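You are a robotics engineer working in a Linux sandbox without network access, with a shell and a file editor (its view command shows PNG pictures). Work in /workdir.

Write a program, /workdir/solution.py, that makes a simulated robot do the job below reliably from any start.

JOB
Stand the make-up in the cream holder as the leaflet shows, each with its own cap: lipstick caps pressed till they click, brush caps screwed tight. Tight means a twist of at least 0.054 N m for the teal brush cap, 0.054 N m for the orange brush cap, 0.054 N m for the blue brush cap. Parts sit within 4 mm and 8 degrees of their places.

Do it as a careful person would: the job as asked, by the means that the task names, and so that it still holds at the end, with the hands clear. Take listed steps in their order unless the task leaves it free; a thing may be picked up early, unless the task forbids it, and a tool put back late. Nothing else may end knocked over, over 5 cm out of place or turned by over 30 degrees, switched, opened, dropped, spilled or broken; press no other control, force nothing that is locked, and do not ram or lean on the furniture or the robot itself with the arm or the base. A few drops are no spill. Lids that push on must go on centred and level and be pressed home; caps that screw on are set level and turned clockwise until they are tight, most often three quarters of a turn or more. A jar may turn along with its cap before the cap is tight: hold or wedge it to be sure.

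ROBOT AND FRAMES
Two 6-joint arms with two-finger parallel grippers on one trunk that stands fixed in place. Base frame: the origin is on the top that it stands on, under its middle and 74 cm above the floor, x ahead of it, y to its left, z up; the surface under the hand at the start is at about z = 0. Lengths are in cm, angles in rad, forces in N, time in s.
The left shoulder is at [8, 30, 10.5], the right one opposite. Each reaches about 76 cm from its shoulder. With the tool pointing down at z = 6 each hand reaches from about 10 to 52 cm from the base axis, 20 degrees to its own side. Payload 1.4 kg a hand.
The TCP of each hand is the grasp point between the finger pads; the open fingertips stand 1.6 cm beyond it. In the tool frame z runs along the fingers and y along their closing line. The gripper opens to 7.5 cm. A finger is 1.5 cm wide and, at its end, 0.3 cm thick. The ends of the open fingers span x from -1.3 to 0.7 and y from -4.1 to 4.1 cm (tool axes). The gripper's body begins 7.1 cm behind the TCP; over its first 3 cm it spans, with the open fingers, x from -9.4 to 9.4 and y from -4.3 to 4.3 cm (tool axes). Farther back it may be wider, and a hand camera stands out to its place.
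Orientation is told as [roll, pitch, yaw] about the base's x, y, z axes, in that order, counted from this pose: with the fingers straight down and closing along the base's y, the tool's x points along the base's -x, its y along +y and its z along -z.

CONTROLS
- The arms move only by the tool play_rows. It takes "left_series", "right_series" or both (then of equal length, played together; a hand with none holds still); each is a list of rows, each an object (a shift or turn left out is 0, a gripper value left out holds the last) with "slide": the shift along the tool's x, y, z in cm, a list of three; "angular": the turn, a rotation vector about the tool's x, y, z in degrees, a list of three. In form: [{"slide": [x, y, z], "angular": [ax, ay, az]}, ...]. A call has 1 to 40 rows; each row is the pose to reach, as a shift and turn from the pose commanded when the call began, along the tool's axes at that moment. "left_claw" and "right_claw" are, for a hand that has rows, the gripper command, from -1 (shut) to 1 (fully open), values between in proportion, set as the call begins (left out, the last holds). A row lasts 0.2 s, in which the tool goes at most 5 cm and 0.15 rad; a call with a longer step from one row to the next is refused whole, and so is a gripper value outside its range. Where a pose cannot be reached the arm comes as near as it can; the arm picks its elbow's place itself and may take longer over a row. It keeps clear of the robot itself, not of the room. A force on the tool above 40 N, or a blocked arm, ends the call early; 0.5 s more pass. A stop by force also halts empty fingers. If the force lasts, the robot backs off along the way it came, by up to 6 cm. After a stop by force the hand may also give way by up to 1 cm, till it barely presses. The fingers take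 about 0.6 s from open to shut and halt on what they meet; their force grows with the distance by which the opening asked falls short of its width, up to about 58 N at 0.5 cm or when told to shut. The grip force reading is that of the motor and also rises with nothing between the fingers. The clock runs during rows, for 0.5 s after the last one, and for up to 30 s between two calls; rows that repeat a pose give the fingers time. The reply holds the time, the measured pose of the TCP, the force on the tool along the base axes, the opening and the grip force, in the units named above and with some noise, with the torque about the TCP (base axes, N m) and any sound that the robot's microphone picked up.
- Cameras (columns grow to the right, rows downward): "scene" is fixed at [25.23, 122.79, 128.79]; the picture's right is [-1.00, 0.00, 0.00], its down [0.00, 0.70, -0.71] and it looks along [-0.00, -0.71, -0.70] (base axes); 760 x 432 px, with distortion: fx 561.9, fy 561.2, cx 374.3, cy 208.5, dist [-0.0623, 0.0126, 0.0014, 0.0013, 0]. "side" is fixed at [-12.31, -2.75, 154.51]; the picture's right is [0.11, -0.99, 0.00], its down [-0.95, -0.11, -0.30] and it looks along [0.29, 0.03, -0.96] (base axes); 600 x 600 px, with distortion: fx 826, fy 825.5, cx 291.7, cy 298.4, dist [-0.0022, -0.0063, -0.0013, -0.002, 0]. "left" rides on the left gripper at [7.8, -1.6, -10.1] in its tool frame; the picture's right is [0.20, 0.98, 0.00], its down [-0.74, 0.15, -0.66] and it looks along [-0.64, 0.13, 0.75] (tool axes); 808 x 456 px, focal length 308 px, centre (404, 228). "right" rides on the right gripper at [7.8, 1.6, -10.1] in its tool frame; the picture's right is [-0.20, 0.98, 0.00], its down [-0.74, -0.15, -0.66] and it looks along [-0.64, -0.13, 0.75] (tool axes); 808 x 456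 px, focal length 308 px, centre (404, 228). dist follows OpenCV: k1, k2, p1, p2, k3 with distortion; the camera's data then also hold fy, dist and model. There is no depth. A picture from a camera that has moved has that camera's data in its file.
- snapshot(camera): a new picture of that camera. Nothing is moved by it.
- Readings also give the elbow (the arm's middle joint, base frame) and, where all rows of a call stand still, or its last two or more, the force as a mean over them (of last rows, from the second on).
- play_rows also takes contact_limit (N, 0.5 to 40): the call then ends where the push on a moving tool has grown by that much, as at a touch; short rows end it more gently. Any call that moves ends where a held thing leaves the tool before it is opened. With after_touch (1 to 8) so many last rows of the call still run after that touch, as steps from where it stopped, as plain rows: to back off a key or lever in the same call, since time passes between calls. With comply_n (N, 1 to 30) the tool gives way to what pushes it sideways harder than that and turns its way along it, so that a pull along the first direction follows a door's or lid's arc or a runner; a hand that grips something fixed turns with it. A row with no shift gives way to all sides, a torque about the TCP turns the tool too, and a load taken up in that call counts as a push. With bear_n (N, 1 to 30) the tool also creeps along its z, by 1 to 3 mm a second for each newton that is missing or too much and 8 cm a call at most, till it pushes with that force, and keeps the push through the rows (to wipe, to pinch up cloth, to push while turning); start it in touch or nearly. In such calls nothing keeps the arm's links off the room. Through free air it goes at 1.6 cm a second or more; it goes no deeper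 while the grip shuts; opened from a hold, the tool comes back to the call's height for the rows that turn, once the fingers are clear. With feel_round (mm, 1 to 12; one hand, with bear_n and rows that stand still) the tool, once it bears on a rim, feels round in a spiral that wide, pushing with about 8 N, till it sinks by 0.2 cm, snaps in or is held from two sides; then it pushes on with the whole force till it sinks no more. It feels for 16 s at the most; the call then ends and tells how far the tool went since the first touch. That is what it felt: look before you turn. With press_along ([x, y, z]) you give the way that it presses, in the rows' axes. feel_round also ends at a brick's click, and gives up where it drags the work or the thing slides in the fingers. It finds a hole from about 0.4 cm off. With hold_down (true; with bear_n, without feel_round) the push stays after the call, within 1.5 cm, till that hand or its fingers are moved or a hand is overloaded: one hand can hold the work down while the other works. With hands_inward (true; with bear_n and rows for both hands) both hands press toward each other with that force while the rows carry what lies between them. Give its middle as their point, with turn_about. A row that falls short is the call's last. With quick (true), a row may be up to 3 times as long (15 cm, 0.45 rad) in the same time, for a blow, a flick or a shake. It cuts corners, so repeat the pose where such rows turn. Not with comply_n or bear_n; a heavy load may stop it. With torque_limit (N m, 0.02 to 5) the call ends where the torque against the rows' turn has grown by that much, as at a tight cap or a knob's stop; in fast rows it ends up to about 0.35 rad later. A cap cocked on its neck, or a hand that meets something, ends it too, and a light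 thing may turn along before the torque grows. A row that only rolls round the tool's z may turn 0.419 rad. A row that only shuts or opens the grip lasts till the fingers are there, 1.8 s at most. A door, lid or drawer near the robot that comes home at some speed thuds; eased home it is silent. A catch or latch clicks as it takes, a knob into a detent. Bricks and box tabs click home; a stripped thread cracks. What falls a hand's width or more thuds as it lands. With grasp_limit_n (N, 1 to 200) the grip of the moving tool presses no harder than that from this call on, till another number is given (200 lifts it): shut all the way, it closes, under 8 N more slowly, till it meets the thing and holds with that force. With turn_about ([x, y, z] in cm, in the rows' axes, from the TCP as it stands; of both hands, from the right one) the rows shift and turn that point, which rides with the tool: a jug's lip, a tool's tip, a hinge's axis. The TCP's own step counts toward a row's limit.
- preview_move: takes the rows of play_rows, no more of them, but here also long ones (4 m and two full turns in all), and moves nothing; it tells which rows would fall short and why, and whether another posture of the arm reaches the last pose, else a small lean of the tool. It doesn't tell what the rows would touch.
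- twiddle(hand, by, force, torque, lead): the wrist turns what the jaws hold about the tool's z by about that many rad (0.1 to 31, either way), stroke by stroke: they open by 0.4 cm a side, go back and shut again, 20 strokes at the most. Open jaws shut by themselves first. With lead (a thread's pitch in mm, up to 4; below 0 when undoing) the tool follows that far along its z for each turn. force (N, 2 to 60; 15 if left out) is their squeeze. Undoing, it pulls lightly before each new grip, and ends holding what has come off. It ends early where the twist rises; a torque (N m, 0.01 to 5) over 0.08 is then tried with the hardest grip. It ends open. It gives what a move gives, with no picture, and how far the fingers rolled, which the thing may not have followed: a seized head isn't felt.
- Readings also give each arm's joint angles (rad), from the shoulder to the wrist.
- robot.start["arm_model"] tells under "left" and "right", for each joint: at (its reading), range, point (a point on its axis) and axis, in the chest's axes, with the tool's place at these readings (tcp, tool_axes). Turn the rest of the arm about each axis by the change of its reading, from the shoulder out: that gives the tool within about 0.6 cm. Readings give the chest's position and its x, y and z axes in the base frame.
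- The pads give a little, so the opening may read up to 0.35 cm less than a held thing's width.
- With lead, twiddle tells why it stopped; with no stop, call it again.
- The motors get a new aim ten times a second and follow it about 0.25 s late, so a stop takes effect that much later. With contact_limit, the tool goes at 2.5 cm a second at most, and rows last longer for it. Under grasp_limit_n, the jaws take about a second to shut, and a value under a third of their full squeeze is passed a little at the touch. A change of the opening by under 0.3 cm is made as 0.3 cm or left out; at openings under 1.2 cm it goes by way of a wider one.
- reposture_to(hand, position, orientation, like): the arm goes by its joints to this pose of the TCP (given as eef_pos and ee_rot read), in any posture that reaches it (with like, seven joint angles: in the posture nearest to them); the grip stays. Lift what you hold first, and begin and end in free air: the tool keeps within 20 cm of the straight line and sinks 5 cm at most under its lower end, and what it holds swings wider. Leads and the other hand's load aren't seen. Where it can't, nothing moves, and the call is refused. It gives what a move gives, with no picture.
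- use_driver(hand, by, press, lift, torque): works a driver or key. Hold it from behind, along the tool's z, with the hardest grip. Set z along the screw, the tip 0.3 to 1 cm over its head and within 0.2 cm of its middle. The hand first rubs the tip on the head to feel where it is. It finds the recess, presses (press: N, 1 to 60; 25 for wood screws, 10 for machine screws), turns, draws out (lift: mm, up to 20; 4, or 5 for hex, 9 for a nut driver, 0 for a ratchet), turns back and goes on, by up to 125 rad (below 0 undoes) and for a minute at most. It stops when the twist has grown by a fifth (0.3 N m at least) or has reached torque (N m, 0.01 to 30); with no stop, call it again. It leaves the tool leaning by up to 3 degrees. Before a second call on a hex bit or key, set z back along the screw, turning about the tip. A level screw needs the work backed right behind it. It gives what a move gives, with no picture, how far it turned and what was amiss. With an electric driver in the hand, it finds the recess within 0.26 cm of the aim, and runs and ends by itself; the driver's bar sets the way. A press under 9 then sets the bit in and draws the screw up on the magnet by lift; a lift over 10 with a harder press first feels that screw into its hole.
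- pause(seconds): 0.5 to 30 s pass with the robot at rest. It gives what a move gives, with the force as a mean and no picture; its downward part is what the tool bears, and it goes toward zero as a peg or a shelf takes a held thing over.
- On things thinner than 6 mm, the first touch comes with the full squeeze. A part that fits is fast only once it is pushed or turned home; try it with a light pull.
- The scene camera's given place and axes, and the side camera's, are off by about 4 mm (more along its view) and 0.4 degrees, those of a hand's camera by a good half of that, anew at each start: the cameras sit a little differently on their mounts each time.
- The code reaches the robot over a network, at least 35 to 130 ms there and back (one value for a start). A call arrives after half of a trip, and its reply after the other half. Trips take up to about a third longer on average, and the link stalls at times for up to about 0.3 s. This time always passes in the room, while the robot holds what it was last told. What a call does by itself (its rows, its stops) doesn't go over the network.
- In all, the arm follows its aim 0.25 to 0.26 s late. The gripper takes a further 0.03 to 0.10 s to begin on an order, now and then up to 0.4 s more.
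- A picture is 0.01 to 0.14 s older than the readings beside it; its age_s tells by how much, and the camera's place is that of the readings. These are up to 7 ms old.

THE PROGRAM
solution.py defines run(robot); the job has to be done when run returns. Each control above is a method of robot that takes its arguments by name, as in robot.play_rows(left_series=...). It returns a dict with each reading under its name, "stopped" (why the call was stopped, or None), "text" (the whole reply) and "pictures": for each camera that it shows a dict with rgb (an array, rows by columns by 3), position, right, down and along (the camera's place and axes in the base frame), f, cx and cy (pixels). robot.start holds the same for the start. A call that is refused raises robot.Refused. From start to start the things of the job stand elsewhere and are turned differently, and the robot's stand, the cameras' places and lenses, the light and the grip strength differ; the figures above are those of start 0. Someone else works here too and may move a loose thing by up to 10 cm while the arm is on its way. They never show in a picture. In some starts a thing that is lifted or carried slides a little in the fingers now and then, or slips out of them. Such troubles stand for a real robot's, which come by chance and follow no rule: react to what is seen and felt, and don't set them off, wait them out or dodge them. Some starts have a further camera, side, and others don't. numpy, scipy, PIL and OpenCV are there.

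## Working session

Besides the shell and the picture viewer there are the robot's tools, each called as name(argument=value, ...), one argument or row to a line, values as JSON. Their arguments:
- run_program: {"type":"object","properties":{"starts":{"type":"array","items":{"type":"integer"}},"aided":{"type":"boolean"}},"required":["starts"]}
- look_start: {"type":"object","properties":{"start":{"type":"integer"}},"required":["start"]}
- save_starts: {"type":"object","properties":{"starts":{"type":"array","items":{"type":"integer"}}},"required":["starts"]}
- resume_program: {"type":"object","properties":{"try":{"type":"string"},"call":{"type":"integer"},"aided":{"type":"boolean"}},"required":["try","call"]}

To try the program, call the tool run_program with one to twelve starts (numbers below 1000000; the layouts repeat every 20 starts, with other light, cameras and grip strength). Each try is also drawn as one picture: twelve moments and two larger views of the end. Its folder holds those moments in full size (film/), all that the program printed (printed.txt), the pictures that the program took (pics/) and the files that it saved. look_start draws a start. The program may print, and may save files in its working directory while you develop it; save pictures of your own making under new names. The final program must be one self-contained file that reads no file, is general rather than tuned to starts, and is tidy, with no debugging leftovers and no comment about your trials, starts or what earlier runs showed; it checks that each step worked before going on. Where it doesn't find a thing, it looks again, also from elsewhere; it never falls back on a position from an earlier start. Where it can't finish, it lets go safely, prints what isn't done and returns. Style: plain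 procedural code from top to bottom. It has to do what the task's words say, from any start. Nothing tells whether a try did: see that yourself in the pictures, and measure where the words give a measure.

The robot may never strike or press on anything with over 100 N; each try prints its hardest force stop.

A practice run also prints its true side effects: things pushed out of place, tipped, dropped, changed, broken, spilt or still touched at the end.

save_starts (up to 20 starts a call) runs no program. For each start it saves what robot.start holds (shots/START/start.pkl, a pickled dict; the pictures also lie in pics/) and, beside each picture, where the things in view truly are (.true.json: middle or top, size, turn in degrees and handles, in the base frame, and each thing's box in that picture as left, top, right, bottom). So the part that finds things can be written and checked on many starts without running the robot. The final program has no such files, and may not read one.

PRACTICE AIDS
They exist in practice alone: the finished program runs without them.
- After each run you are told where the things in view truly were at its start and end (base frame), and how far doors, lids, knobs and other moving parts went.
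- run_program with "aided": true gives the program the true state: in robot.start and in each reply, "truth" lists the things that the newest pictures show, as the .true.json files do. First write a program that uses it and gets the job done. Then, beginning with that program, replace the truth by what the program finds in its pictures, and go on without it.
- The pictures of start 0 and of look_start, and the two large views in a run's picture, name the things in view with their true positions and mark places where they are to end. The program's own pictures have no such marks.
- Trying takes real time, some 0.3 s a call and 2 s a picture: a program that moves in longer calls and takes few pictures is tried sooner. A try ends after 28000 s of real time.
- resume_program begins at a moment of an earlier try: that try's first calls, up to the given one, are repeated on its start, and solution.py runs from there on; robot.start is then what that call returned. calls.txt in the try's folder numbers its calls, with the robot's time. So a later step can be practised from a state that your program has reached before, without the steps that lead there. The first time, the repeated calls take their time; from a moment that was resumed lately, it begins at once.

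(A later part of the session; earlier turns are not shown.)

View /workdir/v/all_scene.png

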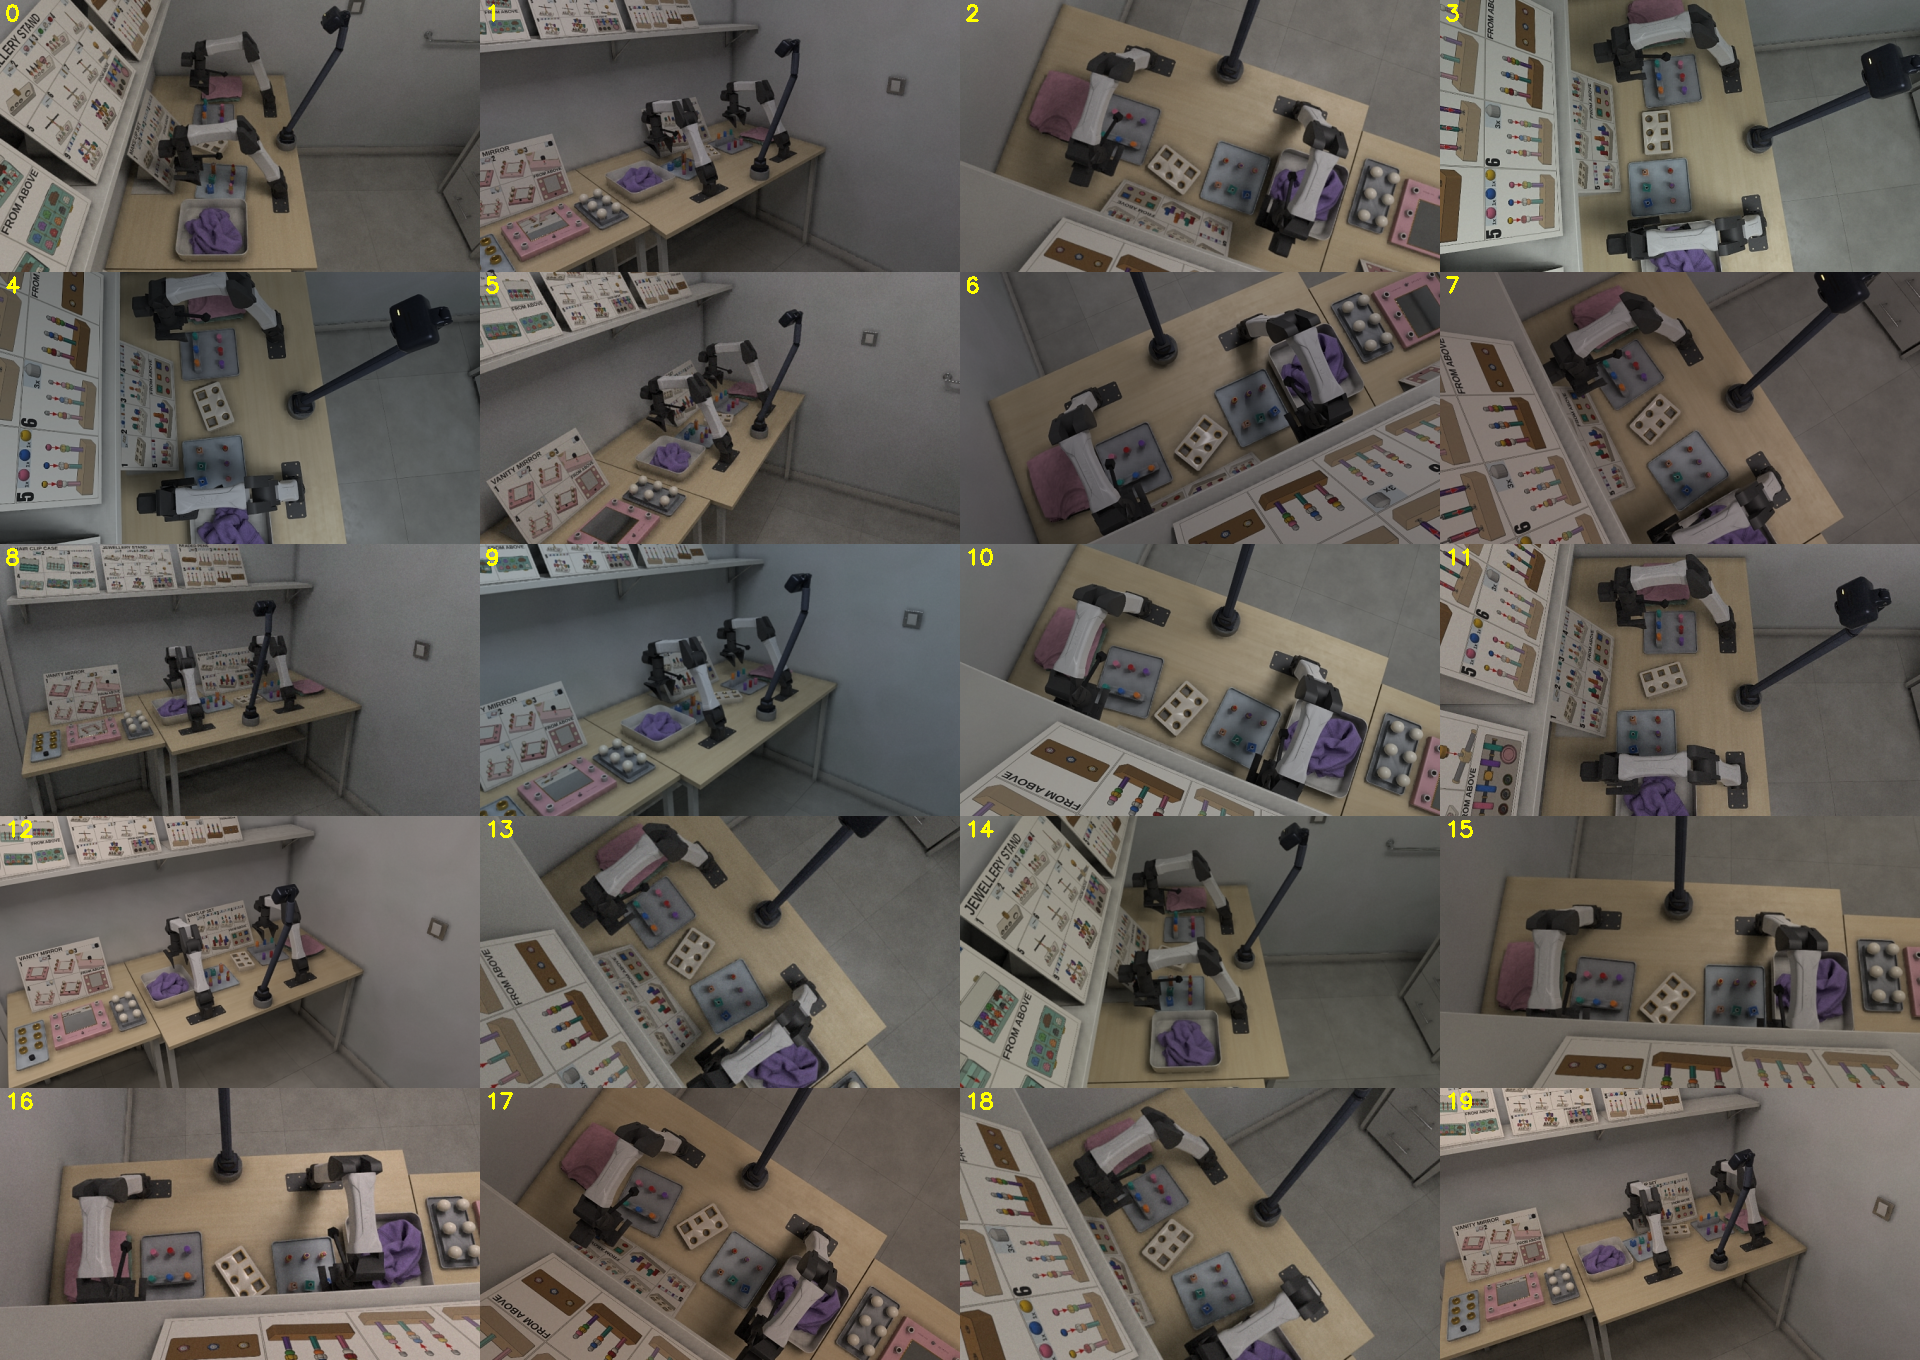

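View /workdir/v/all_side.png

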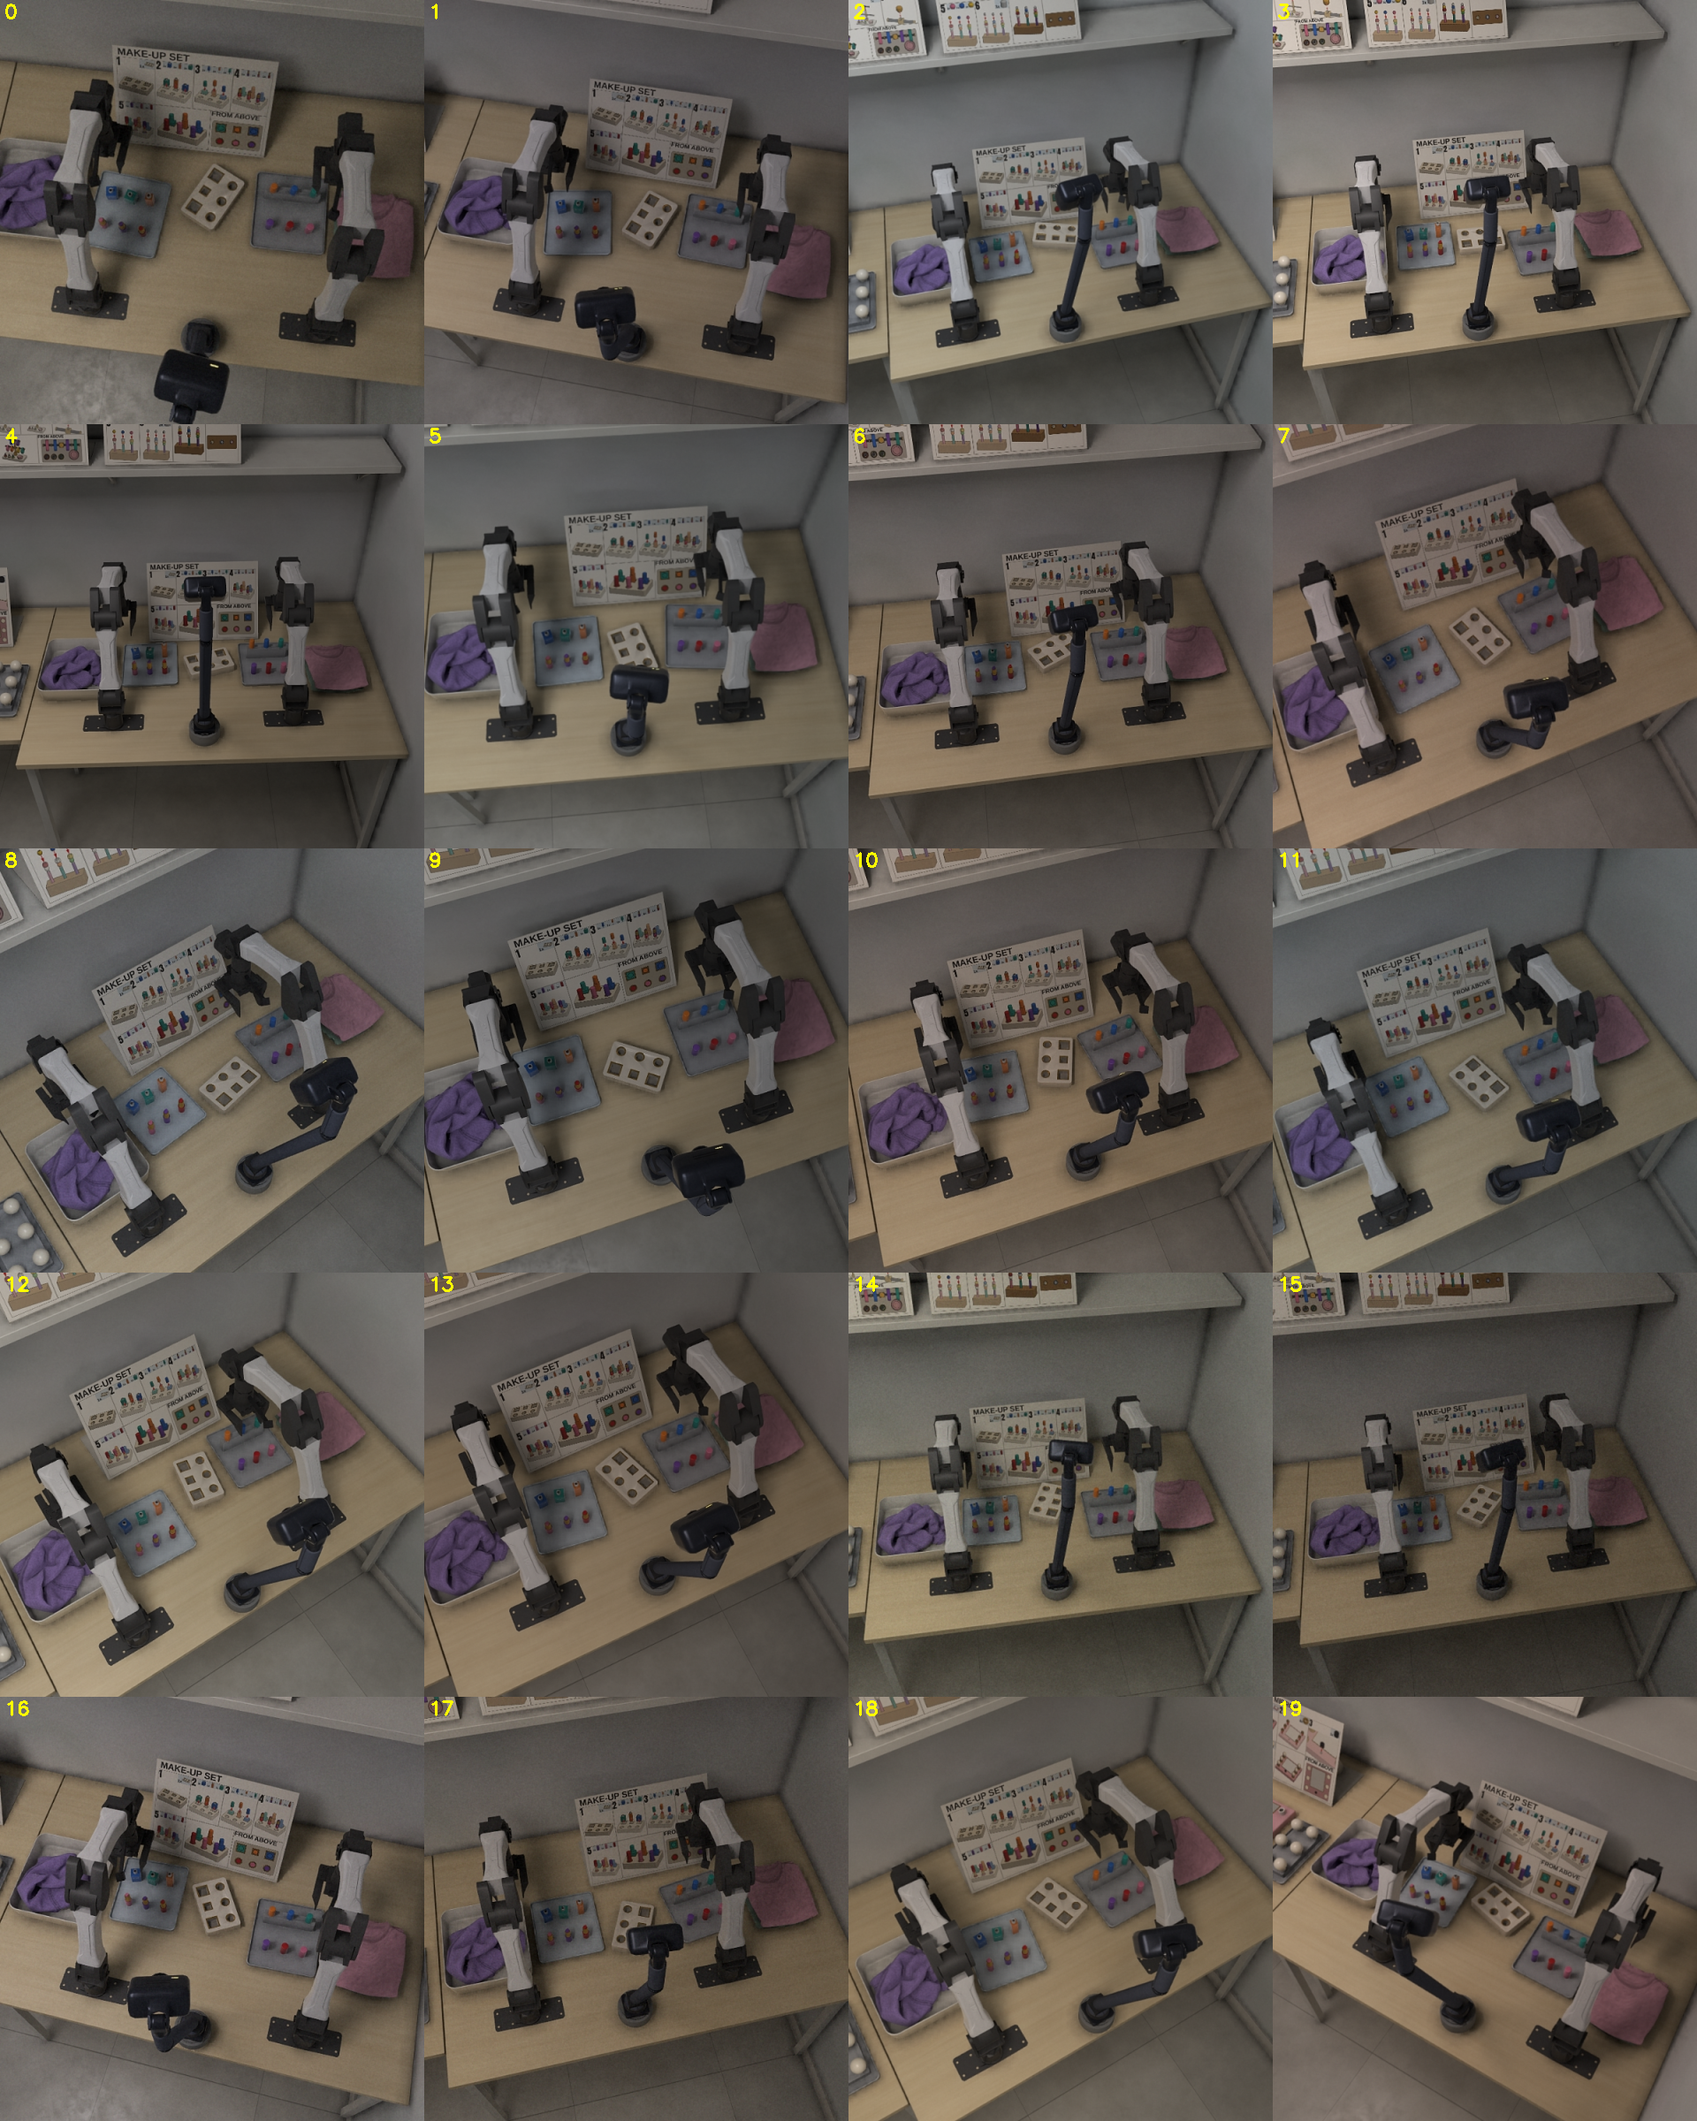

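```bash
cd /workdir; python3 -c "
import json,glob,pickle
for i in range(20):
    s=pickle.load(open(f'shots/{i}/start.pkl','rb'))
    th={}
    for f in glob.glob(f'shots/{i}/pics/*.true.json'):
        for t in json.load(open(f))['things']: th[t['name']]=t
    print('==',i,s['left_eef_pos'], s['right_eef_pos'],'scene',s['pictures']['scene']['position'], s['pictures']['side']['position'])
    o=''
    for n in sorted(th):
        t=th[n]
        if 'size' not in t: o+=f' | ?{t}'; continue
        if 'tray' in n or 'holder' in n: o+=f' | {n} {t[\"centre\"][:2]} {t[\"yaw\"]}'
        elif not any(k in n for k in ('cap','lipstick','varnish','gloss')): o+=f' | {n} {t[\"centre\"][:2]}'
    print(o, len([n for n in th if any(k in n for k in ('cap','lipstick','varnish','gloss')) and 'tray' not in n]))
"
```

```text
== 0 [39.82, 29.65, 12.39] [39.92, -29.71, 12.8] scene [ 25.23 122.79 128.79] [-12.31  -2.75 154.51]
 | blue make-up tray [31.3, 23.9] -95.0 | cream make-up holder [38.4, 1.2] -27.0 | folded pink t-shirt [32.8, -43.1] | grey cap tray [36.8, -20.3] -90.0 12
== 1 [39.75, 29.57, 10.55] [39.82, -29.65, 11.59] scene [-98.55 131.5   84.34] [-41.39  -8.88 160.61]
 | blue make-up tray [34.1, 21.8] -80.0 | cream make-up holder [38.4, 0.4] -21.0 | folded pink t-shirt [32.8, -43.1] | grey cap tray [38.9, -19.6] -92.0 12
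== 2 [39.67, 29.65, 11.01] [39.66, -29.61, 11.86] scene [ 38.4   -0.36 129.72] [-110.57   29.78  149.38]
 | cream make-up holder [41.2, -7.1] 71.0 | grey cap tray [33.1, -28.6] -90.0 | ?{'name': 'purple pyjama t-shirt', 'centre': [34.3, 41.1, 3.0], 'corners': [[23.0, 46.0, 3.6], [31.4, 28.6, 0.8], [45.8, 35.6, 1.6], [40.3, 50.7, 1.2]], 'top_z': 8.3, 'own_corners': [[43.6, 34.9, 0.6], [28.0, 32.4, 0.6], [32.1, 35.3, 1.9], [41.9, 44.2, 0.5]], 'lies_open': 0.22, 'neck': [26.7, 42.9, 0.5], 'box': [380, 0, 808, 226]} | white laundry basket [34.3, 39.2] 12
== 3 [39.76, 29.61, 10.99] [39.68, -29.71, 11.83] scene [ 33.51  22.09 132.07] [-111.1    19.11  151.54]
 | cream make-up holder [37.4, -7.2] 88.0 | grey cap tray [29.9, -27.7] -89.0 | ?{'name': 'purple pyjama t-shirt', 'centre': [34.3, 41.1, 3.0], 'corners': [[23.0, 46.0, 3.6], [31.4, 28.6, 0.8], [45.8, 35.6, 1.6], [40.3, 50.7, 1.2]], 'top_z': 8.3, 'own_corners': [[43.6, 34.9, 0.6], [28.0, 32.4, 0.6], [32.1, 35.3, 1.9], [41.9, 44.2, 0.5]], 'lies_open': 0.22, 'neck': [26.7, 42.9, 0.5], 'box': [378, 0, 808, 232]} | white laundry basket [34.3, 39.2] 12
== 4 [39.69, 29.68, 10.95] [39.72, -29.66, 11.75] scene [ 26.28  29.37 130.52] [-123.43    3.61  149.32]
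 | blue make-up tray [33.4, 19.0] -89.0 | cream make-up holder [32.1, -2.5] -73.0 | grey cap tray [32.4, -24.0] -89.0 | white laundry basket [29.3, 44.2] 12
== 5 [39.72, 29.67, 11.01] [39.61, -29.67, 11.84] scene [-55.11 163.75 104.74] [-50.71   4.49 159.69]
 | blue make-up tray [29.3, 16.2] -88.0 | cream make-up holder [26.7, -3.4] 16.0 | grey cap tray [30.9, -24.0] -96.0 | white laundry basket [29.3, 44.2] 12
== 6 [39.66, 29.66, 10.99] [39.66, -29.69, 11.81] scene [ 42.78  -7.38 121.04] [-96.03  15.77 156.81]
 | blue make-up tray [31.8, 19.7] -90.0 | cream make-up holder [35.3, -1.8] 117.0 | grey cap tray [31.8, -25.3] -90.0 | white laundry basket [29.3, 44.2] 12
== 7 [39.71, 29.67, 10.99] [39.67, -29.64, 11.79] scene [ 35.74  17.62 126.92] [-38.03  20.36 158.36]
 | cream make-up holder [30.3, -8.1] 19.0 | grey cap tray [31.3, -29.0] -85.0 | ?{'name': 'purple pyjama t-shirt', 'centre': [29.3, 41.1, 3.0], 'corners': [[18.0, 46.0, 3.6], [26.4, 28.6, 0.8], [40.8, 35.6, 1.6], [35.3, 50.7, 1.2]], 'top_z': 8.3, 'own_corners': [[38.6, 34.9, 0.6], [23.0, 32.4, 0.6], [27.1, 35.3, 1.9], [36.9, 44.2, 0.5]], 'lies_open': 0.22, 'neck': [21.7, 42.9, 0.5], 'box': [395, 0, 808, 163]} | white laundry basket [29.3, 39.2] 12
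== 8 [39.71, 29.65, 10.99] [39.74, -29.67, 11.73] scene [-157.93   87.09   92.5 ] [-40.16  46.02 151.87]
 | blue make-up tray [32.6, 9.5] -87.0 | cream make-up holder [26.2, -12.2] 99.0 | grey cap tray [29.3, -34.4] -93.0 | ?{'name': 'purple pyjama t-shirt', 'centre': [29.3, 36.1, 3.0], 'corners': [[18.0, 41.0, 3.6], [26.4, 23.6, 0.8], [40.8, 30.6, 1.6], [35.3, 45.7, 1.2]], 'top_z': 8.3, 'own_corners': [[38.6, 29.9, 0.6], [23.0, 27.4, 0.6], [27.1, 30.3, 1.9], [36.9, 39.2, 0.5]], 'lies_open': 0.22, 'neck': [21.7, 37.9, 0.5], 'box': [342, 0, 808, 151]} | white laundry basket [29.3, 34.2] 11
== 9 [39.66, 29.63, 10.91] [39.73, -29.63, 11.67] scene [-82.5  135.42  84.54] [-20.82  15.08 155.72]
 | blue make-up tray [31.8, 19.7] -90.0 | cream make-up holder [27.8, -2.7] 54.0 | grey cap tray [31.8, -25.3] -90.0 | white laundry basket [29.3, 44.2] 12
== 10 [39.79, 29.61, 11.1] [39.87, -29.68, 12.63] scene [ 43.33   6.63 121.92] [-54.38  26.1  159.29]
 | blue make-up tray [32.9, 18.6] -96.0 | cream make-up holder [34.3, -2.9] 160.0 | grey cap tray [32.4, -23.6] -83.0 | white laundry basket [29.3, 44.2] 12
== 11 [39.78, 29.65, 10.93] [39.74, -29.61, 11.74] scene [ 28.08  42.61 130.18] [-45.76  28.83 158.69]
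 | cream make-up holder [32.4, -7.7] -162.0 | grey cap tray [29.8, -29.6] -89.0 | ?{'name': 'purple pyjama t-shirt', 'centre': [34.3, 41.1, 3.0], 'corners': [[23.0, 46.0, 3.6], [31.4, 28.6, 0.8], [45.8, 35.6, 1.6], [40.3, 50.7, 1.2]], 'top_z': 8.3, 'own_corners': [[43.6, 34.9, 0.6], [28.0, 32.4, 0.6], [32.1, 35.3, 1.9], [41.9, 44.2, 0.5]], 'lies_open': 0.22, 'neck': [26.7, 42.9, 0.5], 'box': [391, 0, 808, 241]} | white laundry basket [34.3, 39.2] 12
== 12 [39.65, 29.66, 10.97] [39.67, -29.67, 11.8] scene [-118.77   83.01  122.99] [-40.59  37.28 156.29]
 | cream make-up holder [37.4, -9.3] -10.0 | grey cap tray [38.5, -28.9] -94.0 | ?{'name': 'purple pyjama t-shirt', 'centre': [34.3, 41.1, 3.0], 'corners': [[23.0, 46.0, 3.6], [31.4, 28.6, 0.8], [45.8, 35.6, 1.6], [40.3, 50.7, 1.2]], 'top_z': 8.3, 'own_corners': [[43.6, 34.9, 0.6], [28.0, 32.4, 0.6], [32.1, 35.3, 1.9], [41.9, 44.2, 0.5]], 'lies_open': 0.22, 'neck': [26.7, 42.9, 0.5], 'box': [379, 0, 808, 227]} | white laundry basket [34.3, 39.2] 12
== 13 [39.82, 29.64, 12.24] [39.86, -29.72, 12.7] scene [ 32.11  12.43 129.  ] [-37.89  26.37 156.66]
 | blue make-up tray [29.2, 15.6] -98.0 | cream make-up holder [31.0, -5.1] -161.0 | grey cap tray [31.8, -25.3] -90.0 | white laundry basket [29.3, 44.2] 12
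== 14 [39.65, 29.68, 10.99] [39.71, -29.69, 11.76] scene [ 26.48 116.02 130.7 ] [-107.76   17.08  154.18]
 | blue make-up tray [31.4, 18.7] -92.0 | cream make-up holder [35.7, -2.7] 155.0 | grey cap tray [29.1, -24.5] -91.0 | white laundry basket [29.3, 44.2] 12
== 15 [39.73, 29.62, 10.11] [39.71, -29.7, 11.8] scene [ 48.66   0.87 117.44] [-105.39   21.57  154.53]
 | blue make-up tray [31.7, 20.0] -90.0 | cream make-up holder [33.8, -2.1] 141.0 | grey cap tray [31.3, -24.0] -94.0 | white laundry basket [29.3, 44.2] 12
== 16 [39.6, 29.63, 11.41] [39.77, -29.66, 11.75] scene [ 54.92   0.54 115.49] [-37.24 -12.88 159.5 ]
 | blue make-up tray [37.9, 23.4] -88.0 | cream make-up holder [38.0, 2.7] 30.0 | folded pink t-shirt [32.8, -43.1] | grey cap tray [33.7, -19.5] -88.0 12
== 17 [39.8, 29.66, 11.61] [39.89, -29.58, 12.79] scene [ 33.34   4.54 128.57] [-59.7   14.94 160.26]
 | cream make-up holder [26.3, -5.5] 156.0 | grey cap tray [29.9, -28.0] -81.0 | ?{'name': 'purple pyjama t-shirt', 'centre': [29.3, 41.1, 3.0], 'corners': [[18.0, 46.0, 3.6], [26.4, 28.6, 0.8], [40.8, 35.6, 1.6], [35.3, 50.7, 1.2]], 'top_z': 8.3, 'own_corners': [[38.6, 34.9, 0.6], [23.0, 32.4, 0.6], [27.1, 35.3, 1.9], [36.9, 44.2, 0.5]], 'lies_open': 0.22, 'neck': [21.7, 42.9, 0.5], 'box': [397, 0, 808, 158]} | white laundry basket [29.3, 39.2] 12
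== 18 [39.29, 29.66, 10.18] [39.77, -29.7, 11.52] scene [ 45.81  28.15 120.95] [-41.67  38.23 156.1 ]
 | cream make-up holder [36.1, -8.6] 19.0 | grey cap tray [32.0, -28.3] -89.0 | ?{'name': 'purple pyjama t-shirt', 'centre': [34.3, 41.1, 3.0], 'corners': [[23.0, 46.0, 3.6], [31.4, 28.6, 0.8], [45.8, 35.6, 1.6], [40.3, 50.7, 1.2]], 'top_z': 8.3, 'own_corners': [[43.6, 34.9, 0.6], [28.0, 32.4, 0.6], [32.1, 35.3, 1.9], [41.9, 44.2, 0.5]], 'lies_open': 0.22, 'neck': [26.7, 42.9, 0.5], 'box': [388, 0, 808, 247]} | white laundry basket [34.3, 39.2] 12
== 19 [39.29, 29.62, 10.91] [39.85, -29.68, 11.58] scene [-122.26   86.15  124.4 ] [-54.63 -38.56 154.81]
 | blue make-up tray [32.8, 29.3] -85.0 | cream make-up holder [37.1, 7.5] -107.0 | folded green t-shirt [28.6, -37.6] | folded pink t-shirt [27.8, -38.1] 12
```

```bash
cd /workdir; python3 -c "
import cv2,numpy as np,os
im=cv2.imread('shots/0/pics/000_side.png')
c=im[55:375,110:470]
c=np.clip(c*1.6,0,255).astype('uint8')
cv2.imwrite('v/a.png',cv2.resize(c,None,fx=4,fy=4,interpolation=cv2.INTER_CUBIC))
ims=[]
for i in (2,8,13,19):
    ims.append(np.hstack([cv2.imread(f'shots/{i}/pics/000_{c}.png') for c in ('left','right')]))
cv2.imwrite('v/b.png',np.vstack(ims))
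"
```

```text
(no output)
```

View /workdir/v/a.png

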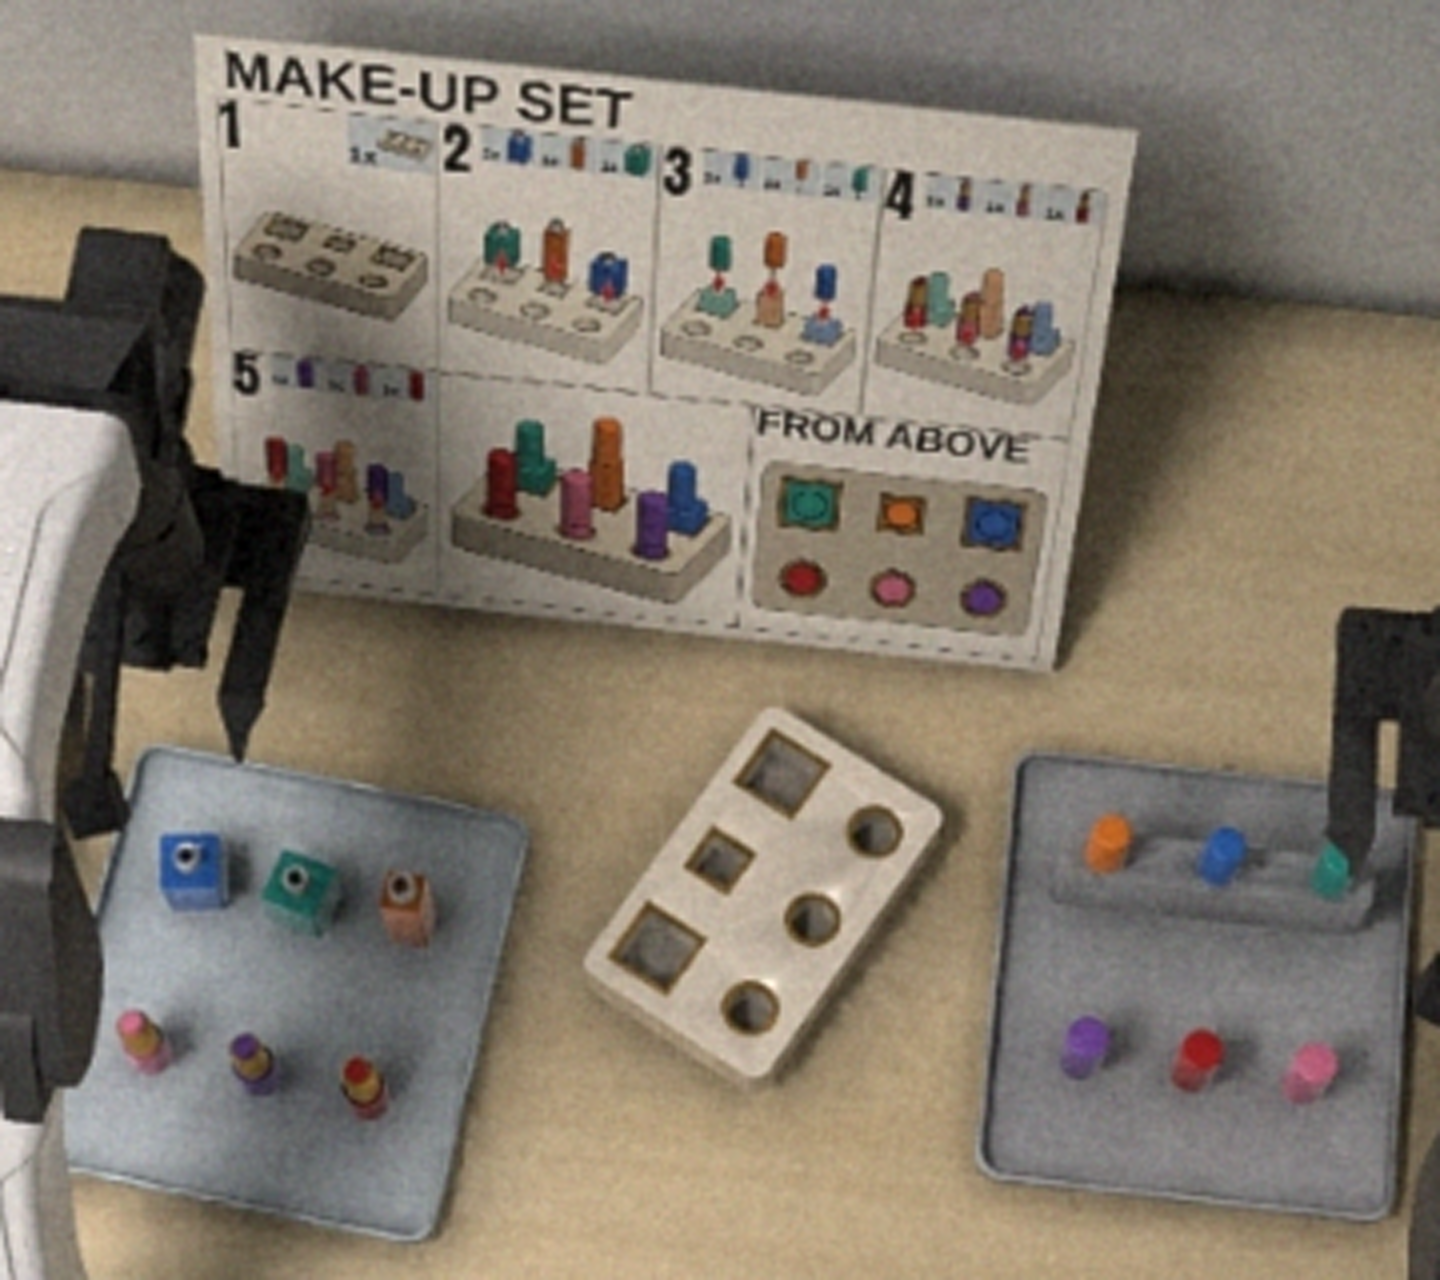

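View /workdir/v/b.png

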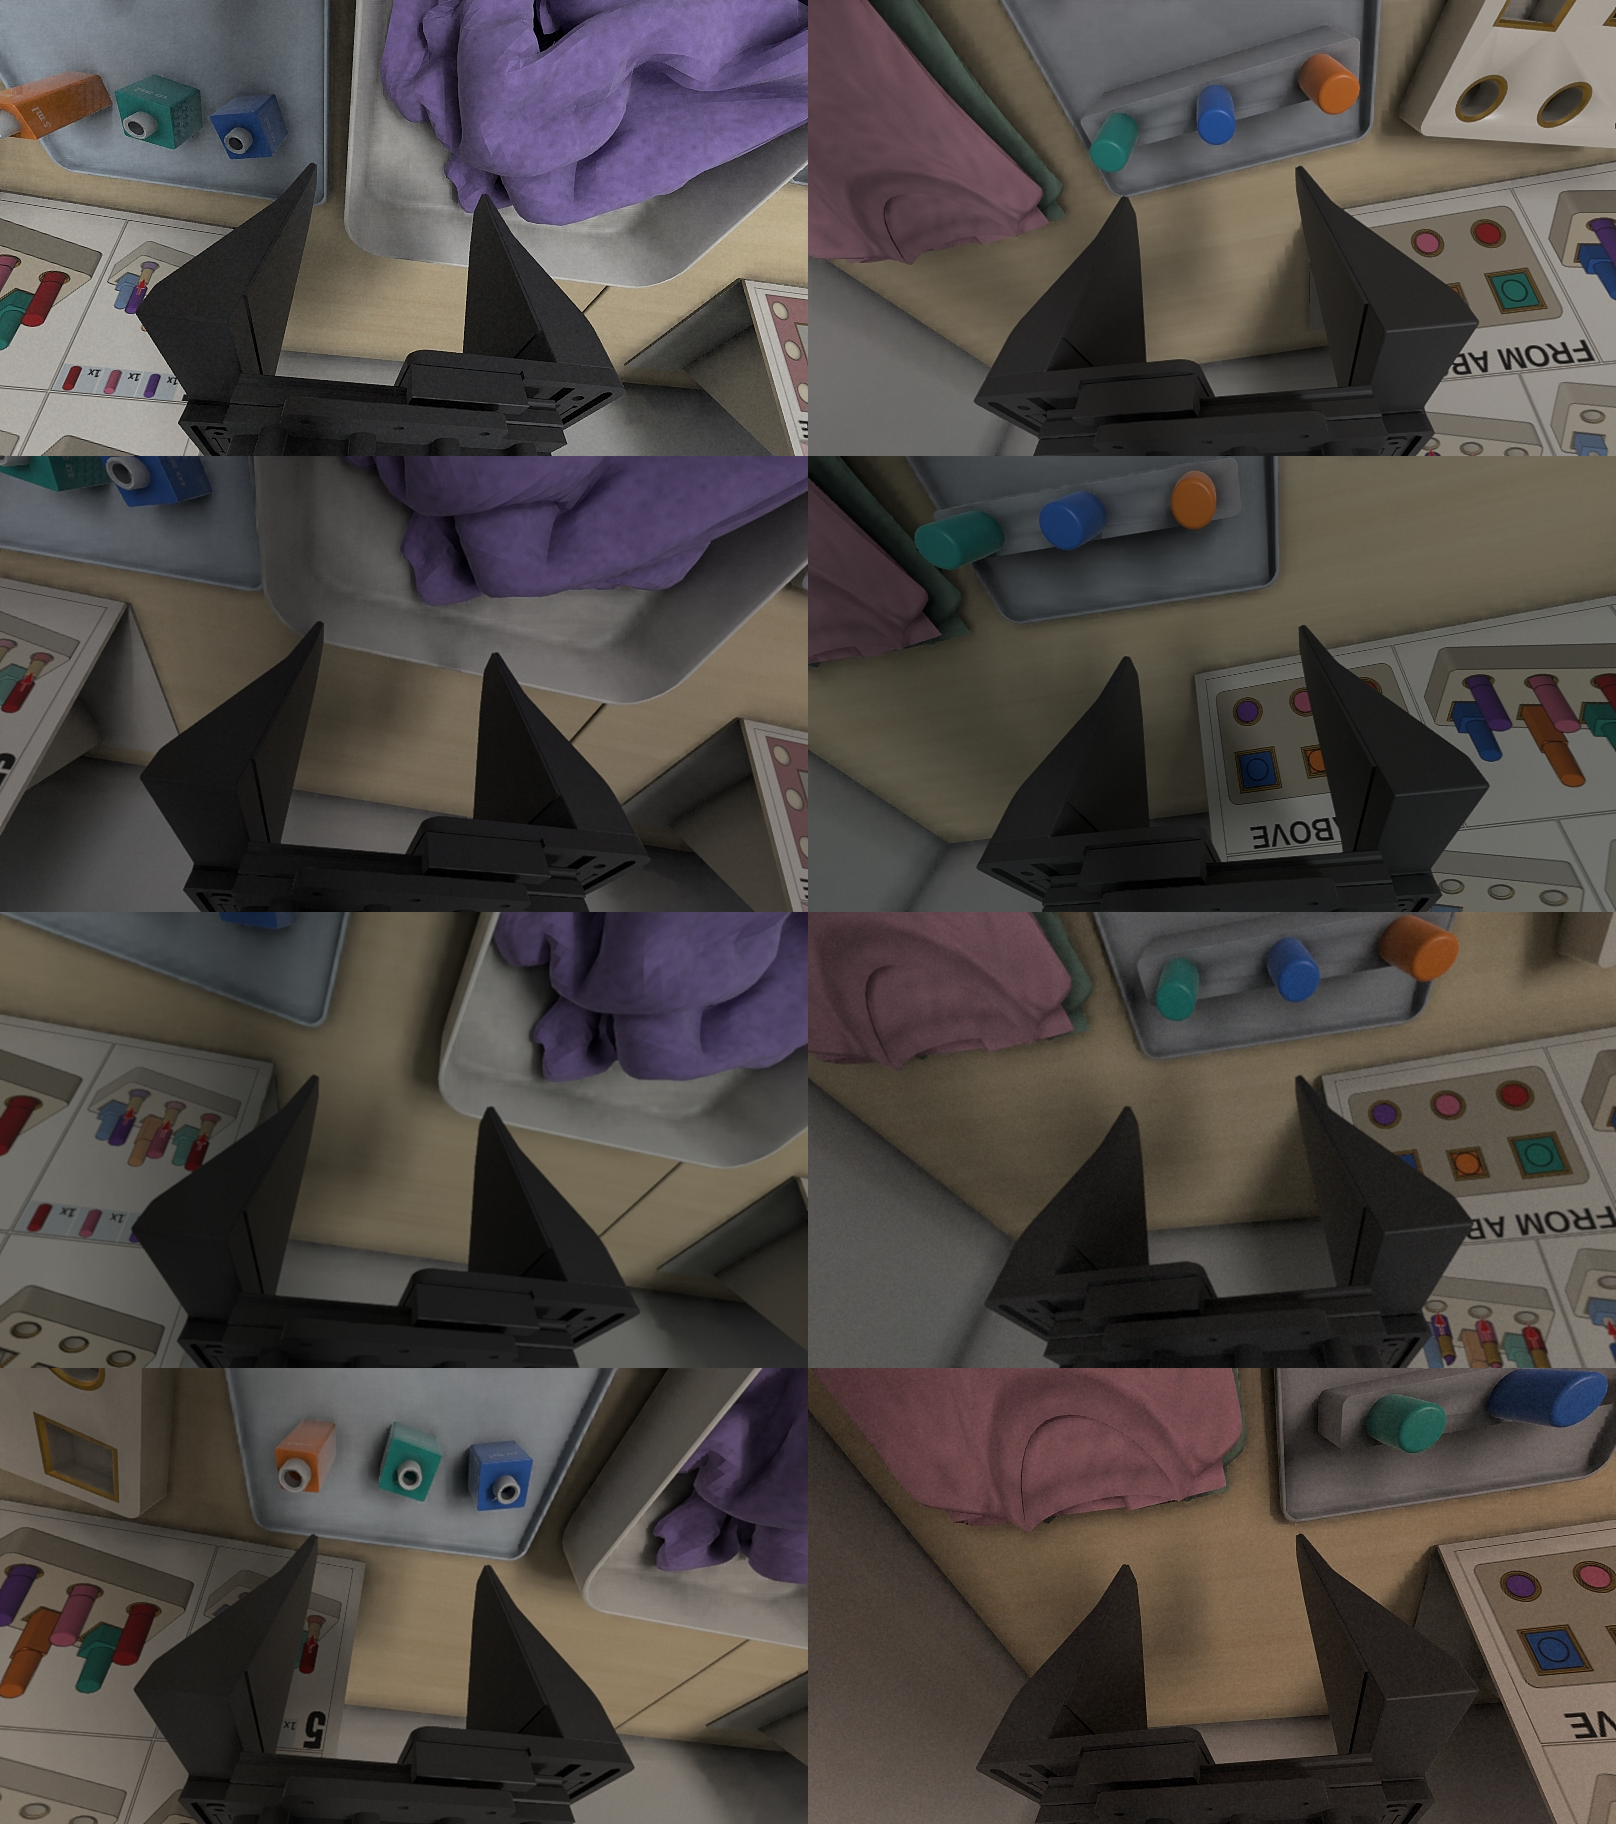

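look_start(
  start=8,
)

```text
t: 0.0
left_eef_pos: [39.71, 29.65, 10.99]
left_ee_rot: [-0.005, 0.026, 0.0]
left_wrist_force: [-0.1, 0.3, 0.4]
left_torque: [-0.01, 0.0, -0.01]
left_gripper_width: 7.49
left_gripper_force: 0.0
left_joint angles: [0.007, 0.452, 0.0, 1.335, 1.382, 1.564, 0.005]
left_elbow: [19.51, 29.91, 34.3]
right_eef_pos: [39.74, -29.67, 11.73]
right_ee_rot: [0.003, 0.038, 0.0]
right_wrist_force: [-1.0, 0.2, -0.8]
right_torque: [-0.01, -0.01, -0.01]
right_gripper_width: 7.49
right_gripper_force: 0.1
right_joint angles: [0.007, 0.466, 0.0, 1.286, 1.428, 1.566, 0.007]
right_elbow: [19.9, -29.9, 34.08]
chest position: [0.0, 0.01, 10.47]
chest axes: [[1.0, 0.0, 0.0], [0.0, 1.0, 0.0], [0.0, 0.0, 1.0]]
pictures: runs/002_start8/pics/000_scene.png, runs/002_start8/pics/000_right.png, runs/002_start8/pics/000_left.png, runs/002_start8/pics/000_side.png
```

save_starts(
  starts=[20,21,22,23,24,45,66,87,108,129,1010,2011,30012,40013,500014,600015,716,817,918,999999],
)

```text
shots/20: start.pkl, pics/000_scene.true.json, pics/000_right.true.json, pics/000_left.true.json, pics/000_side.true.json
shots/21: start.pkl, pics/000_scene.true.json, pics/000_right.true.json, pics/000_left.true.json, pics/000_side.true.json
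shots/22: start.pkl, pics/000_scene.true.json, pics/000_right.true.json, pics/000_left.true.json, pics/000_side.true.json
shots/23: start.pkl, pics/000_scene.true.json, pics/000_right.true.json, pics/000_left.true.json, pics/000_side.true.json
shots/24: start.pkl, pics/000_scene.true.json, pics/000_right.true.json, pics/000_left.true.json, pics/000_side.true.json
shots/45: start.pkl, pics/000_scene.true.json, pics/000_right.true.json, pics/000_left.true.json, pics/000_side.true.json
shots/66: start.pkl, pics/000_scene.true.json, pics/000_right.true.json, pics/000_left.true.json, pics/000_side.true.json
shots/87: start.pkl, pics/000_scene.true.json, pics/000_right.true.json, pics/000_left.true.json, pics/000_side.true.json
shots/108: start.pkl, pics/000_scene.true.json, pics/000_right.true.json, pics/000_left.true.json, pics/000_side.true.json
shots/129: start.pkl, pics/000_scene.true.json, pics/000_right.true.json, pics/000_left.true.json, pics/000_side.true.json
shots/1010: start.pkl, pics/000_scene.true.json, pics/000_right.true.json, pics/000_left.true.json, pics/000_side.true.json
shots/2011: start.pkl, pics/000_scene.true.json, pics/000_right.true.json, pics/000_left.true.json, pics/000_side.true.json
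shots/30012: start.pkl, pics/000_scene.true.json, pics/000_right.true.json, pics/000_left.true.json, pics/000_side.true.json
shots/40013: start.pkl, pics/000_scene.true.json, pics/000_right.true.json, pics/000_left.true.json, pics/000_side.true.json
shots/500014: start.pkl, pics/000_scene.true.json, pics/000_right.true.json, pics/000_left.true.json, pics/000_side.true.json
shots/600015: start.pkl, pics/000_scene.true.json, pics/000_right.true.json, pics/000_left.true.json, pics/000_side.true.json
shots/716: start.pkl, pics/000_scene.true.json, pics/000_right.true.json, pics/000_left.true.json, pics/000_side.true.json
shots/817: start.pkl, pics/000_scene.true.json, pics/000_right.true.json, pics/000_left.true.json, pics/000_side.true.json
shots/918: start.pkl, pics/000_scene.true.json, pics/000_right.true.json, pics/000_left.true.json, pics/000_side.true.json
shots/999999: start.pkl, pics/000_scene.true.json, pics/000_right.true.json, pics/000_left.true.json, pics/000_side.true.json
```

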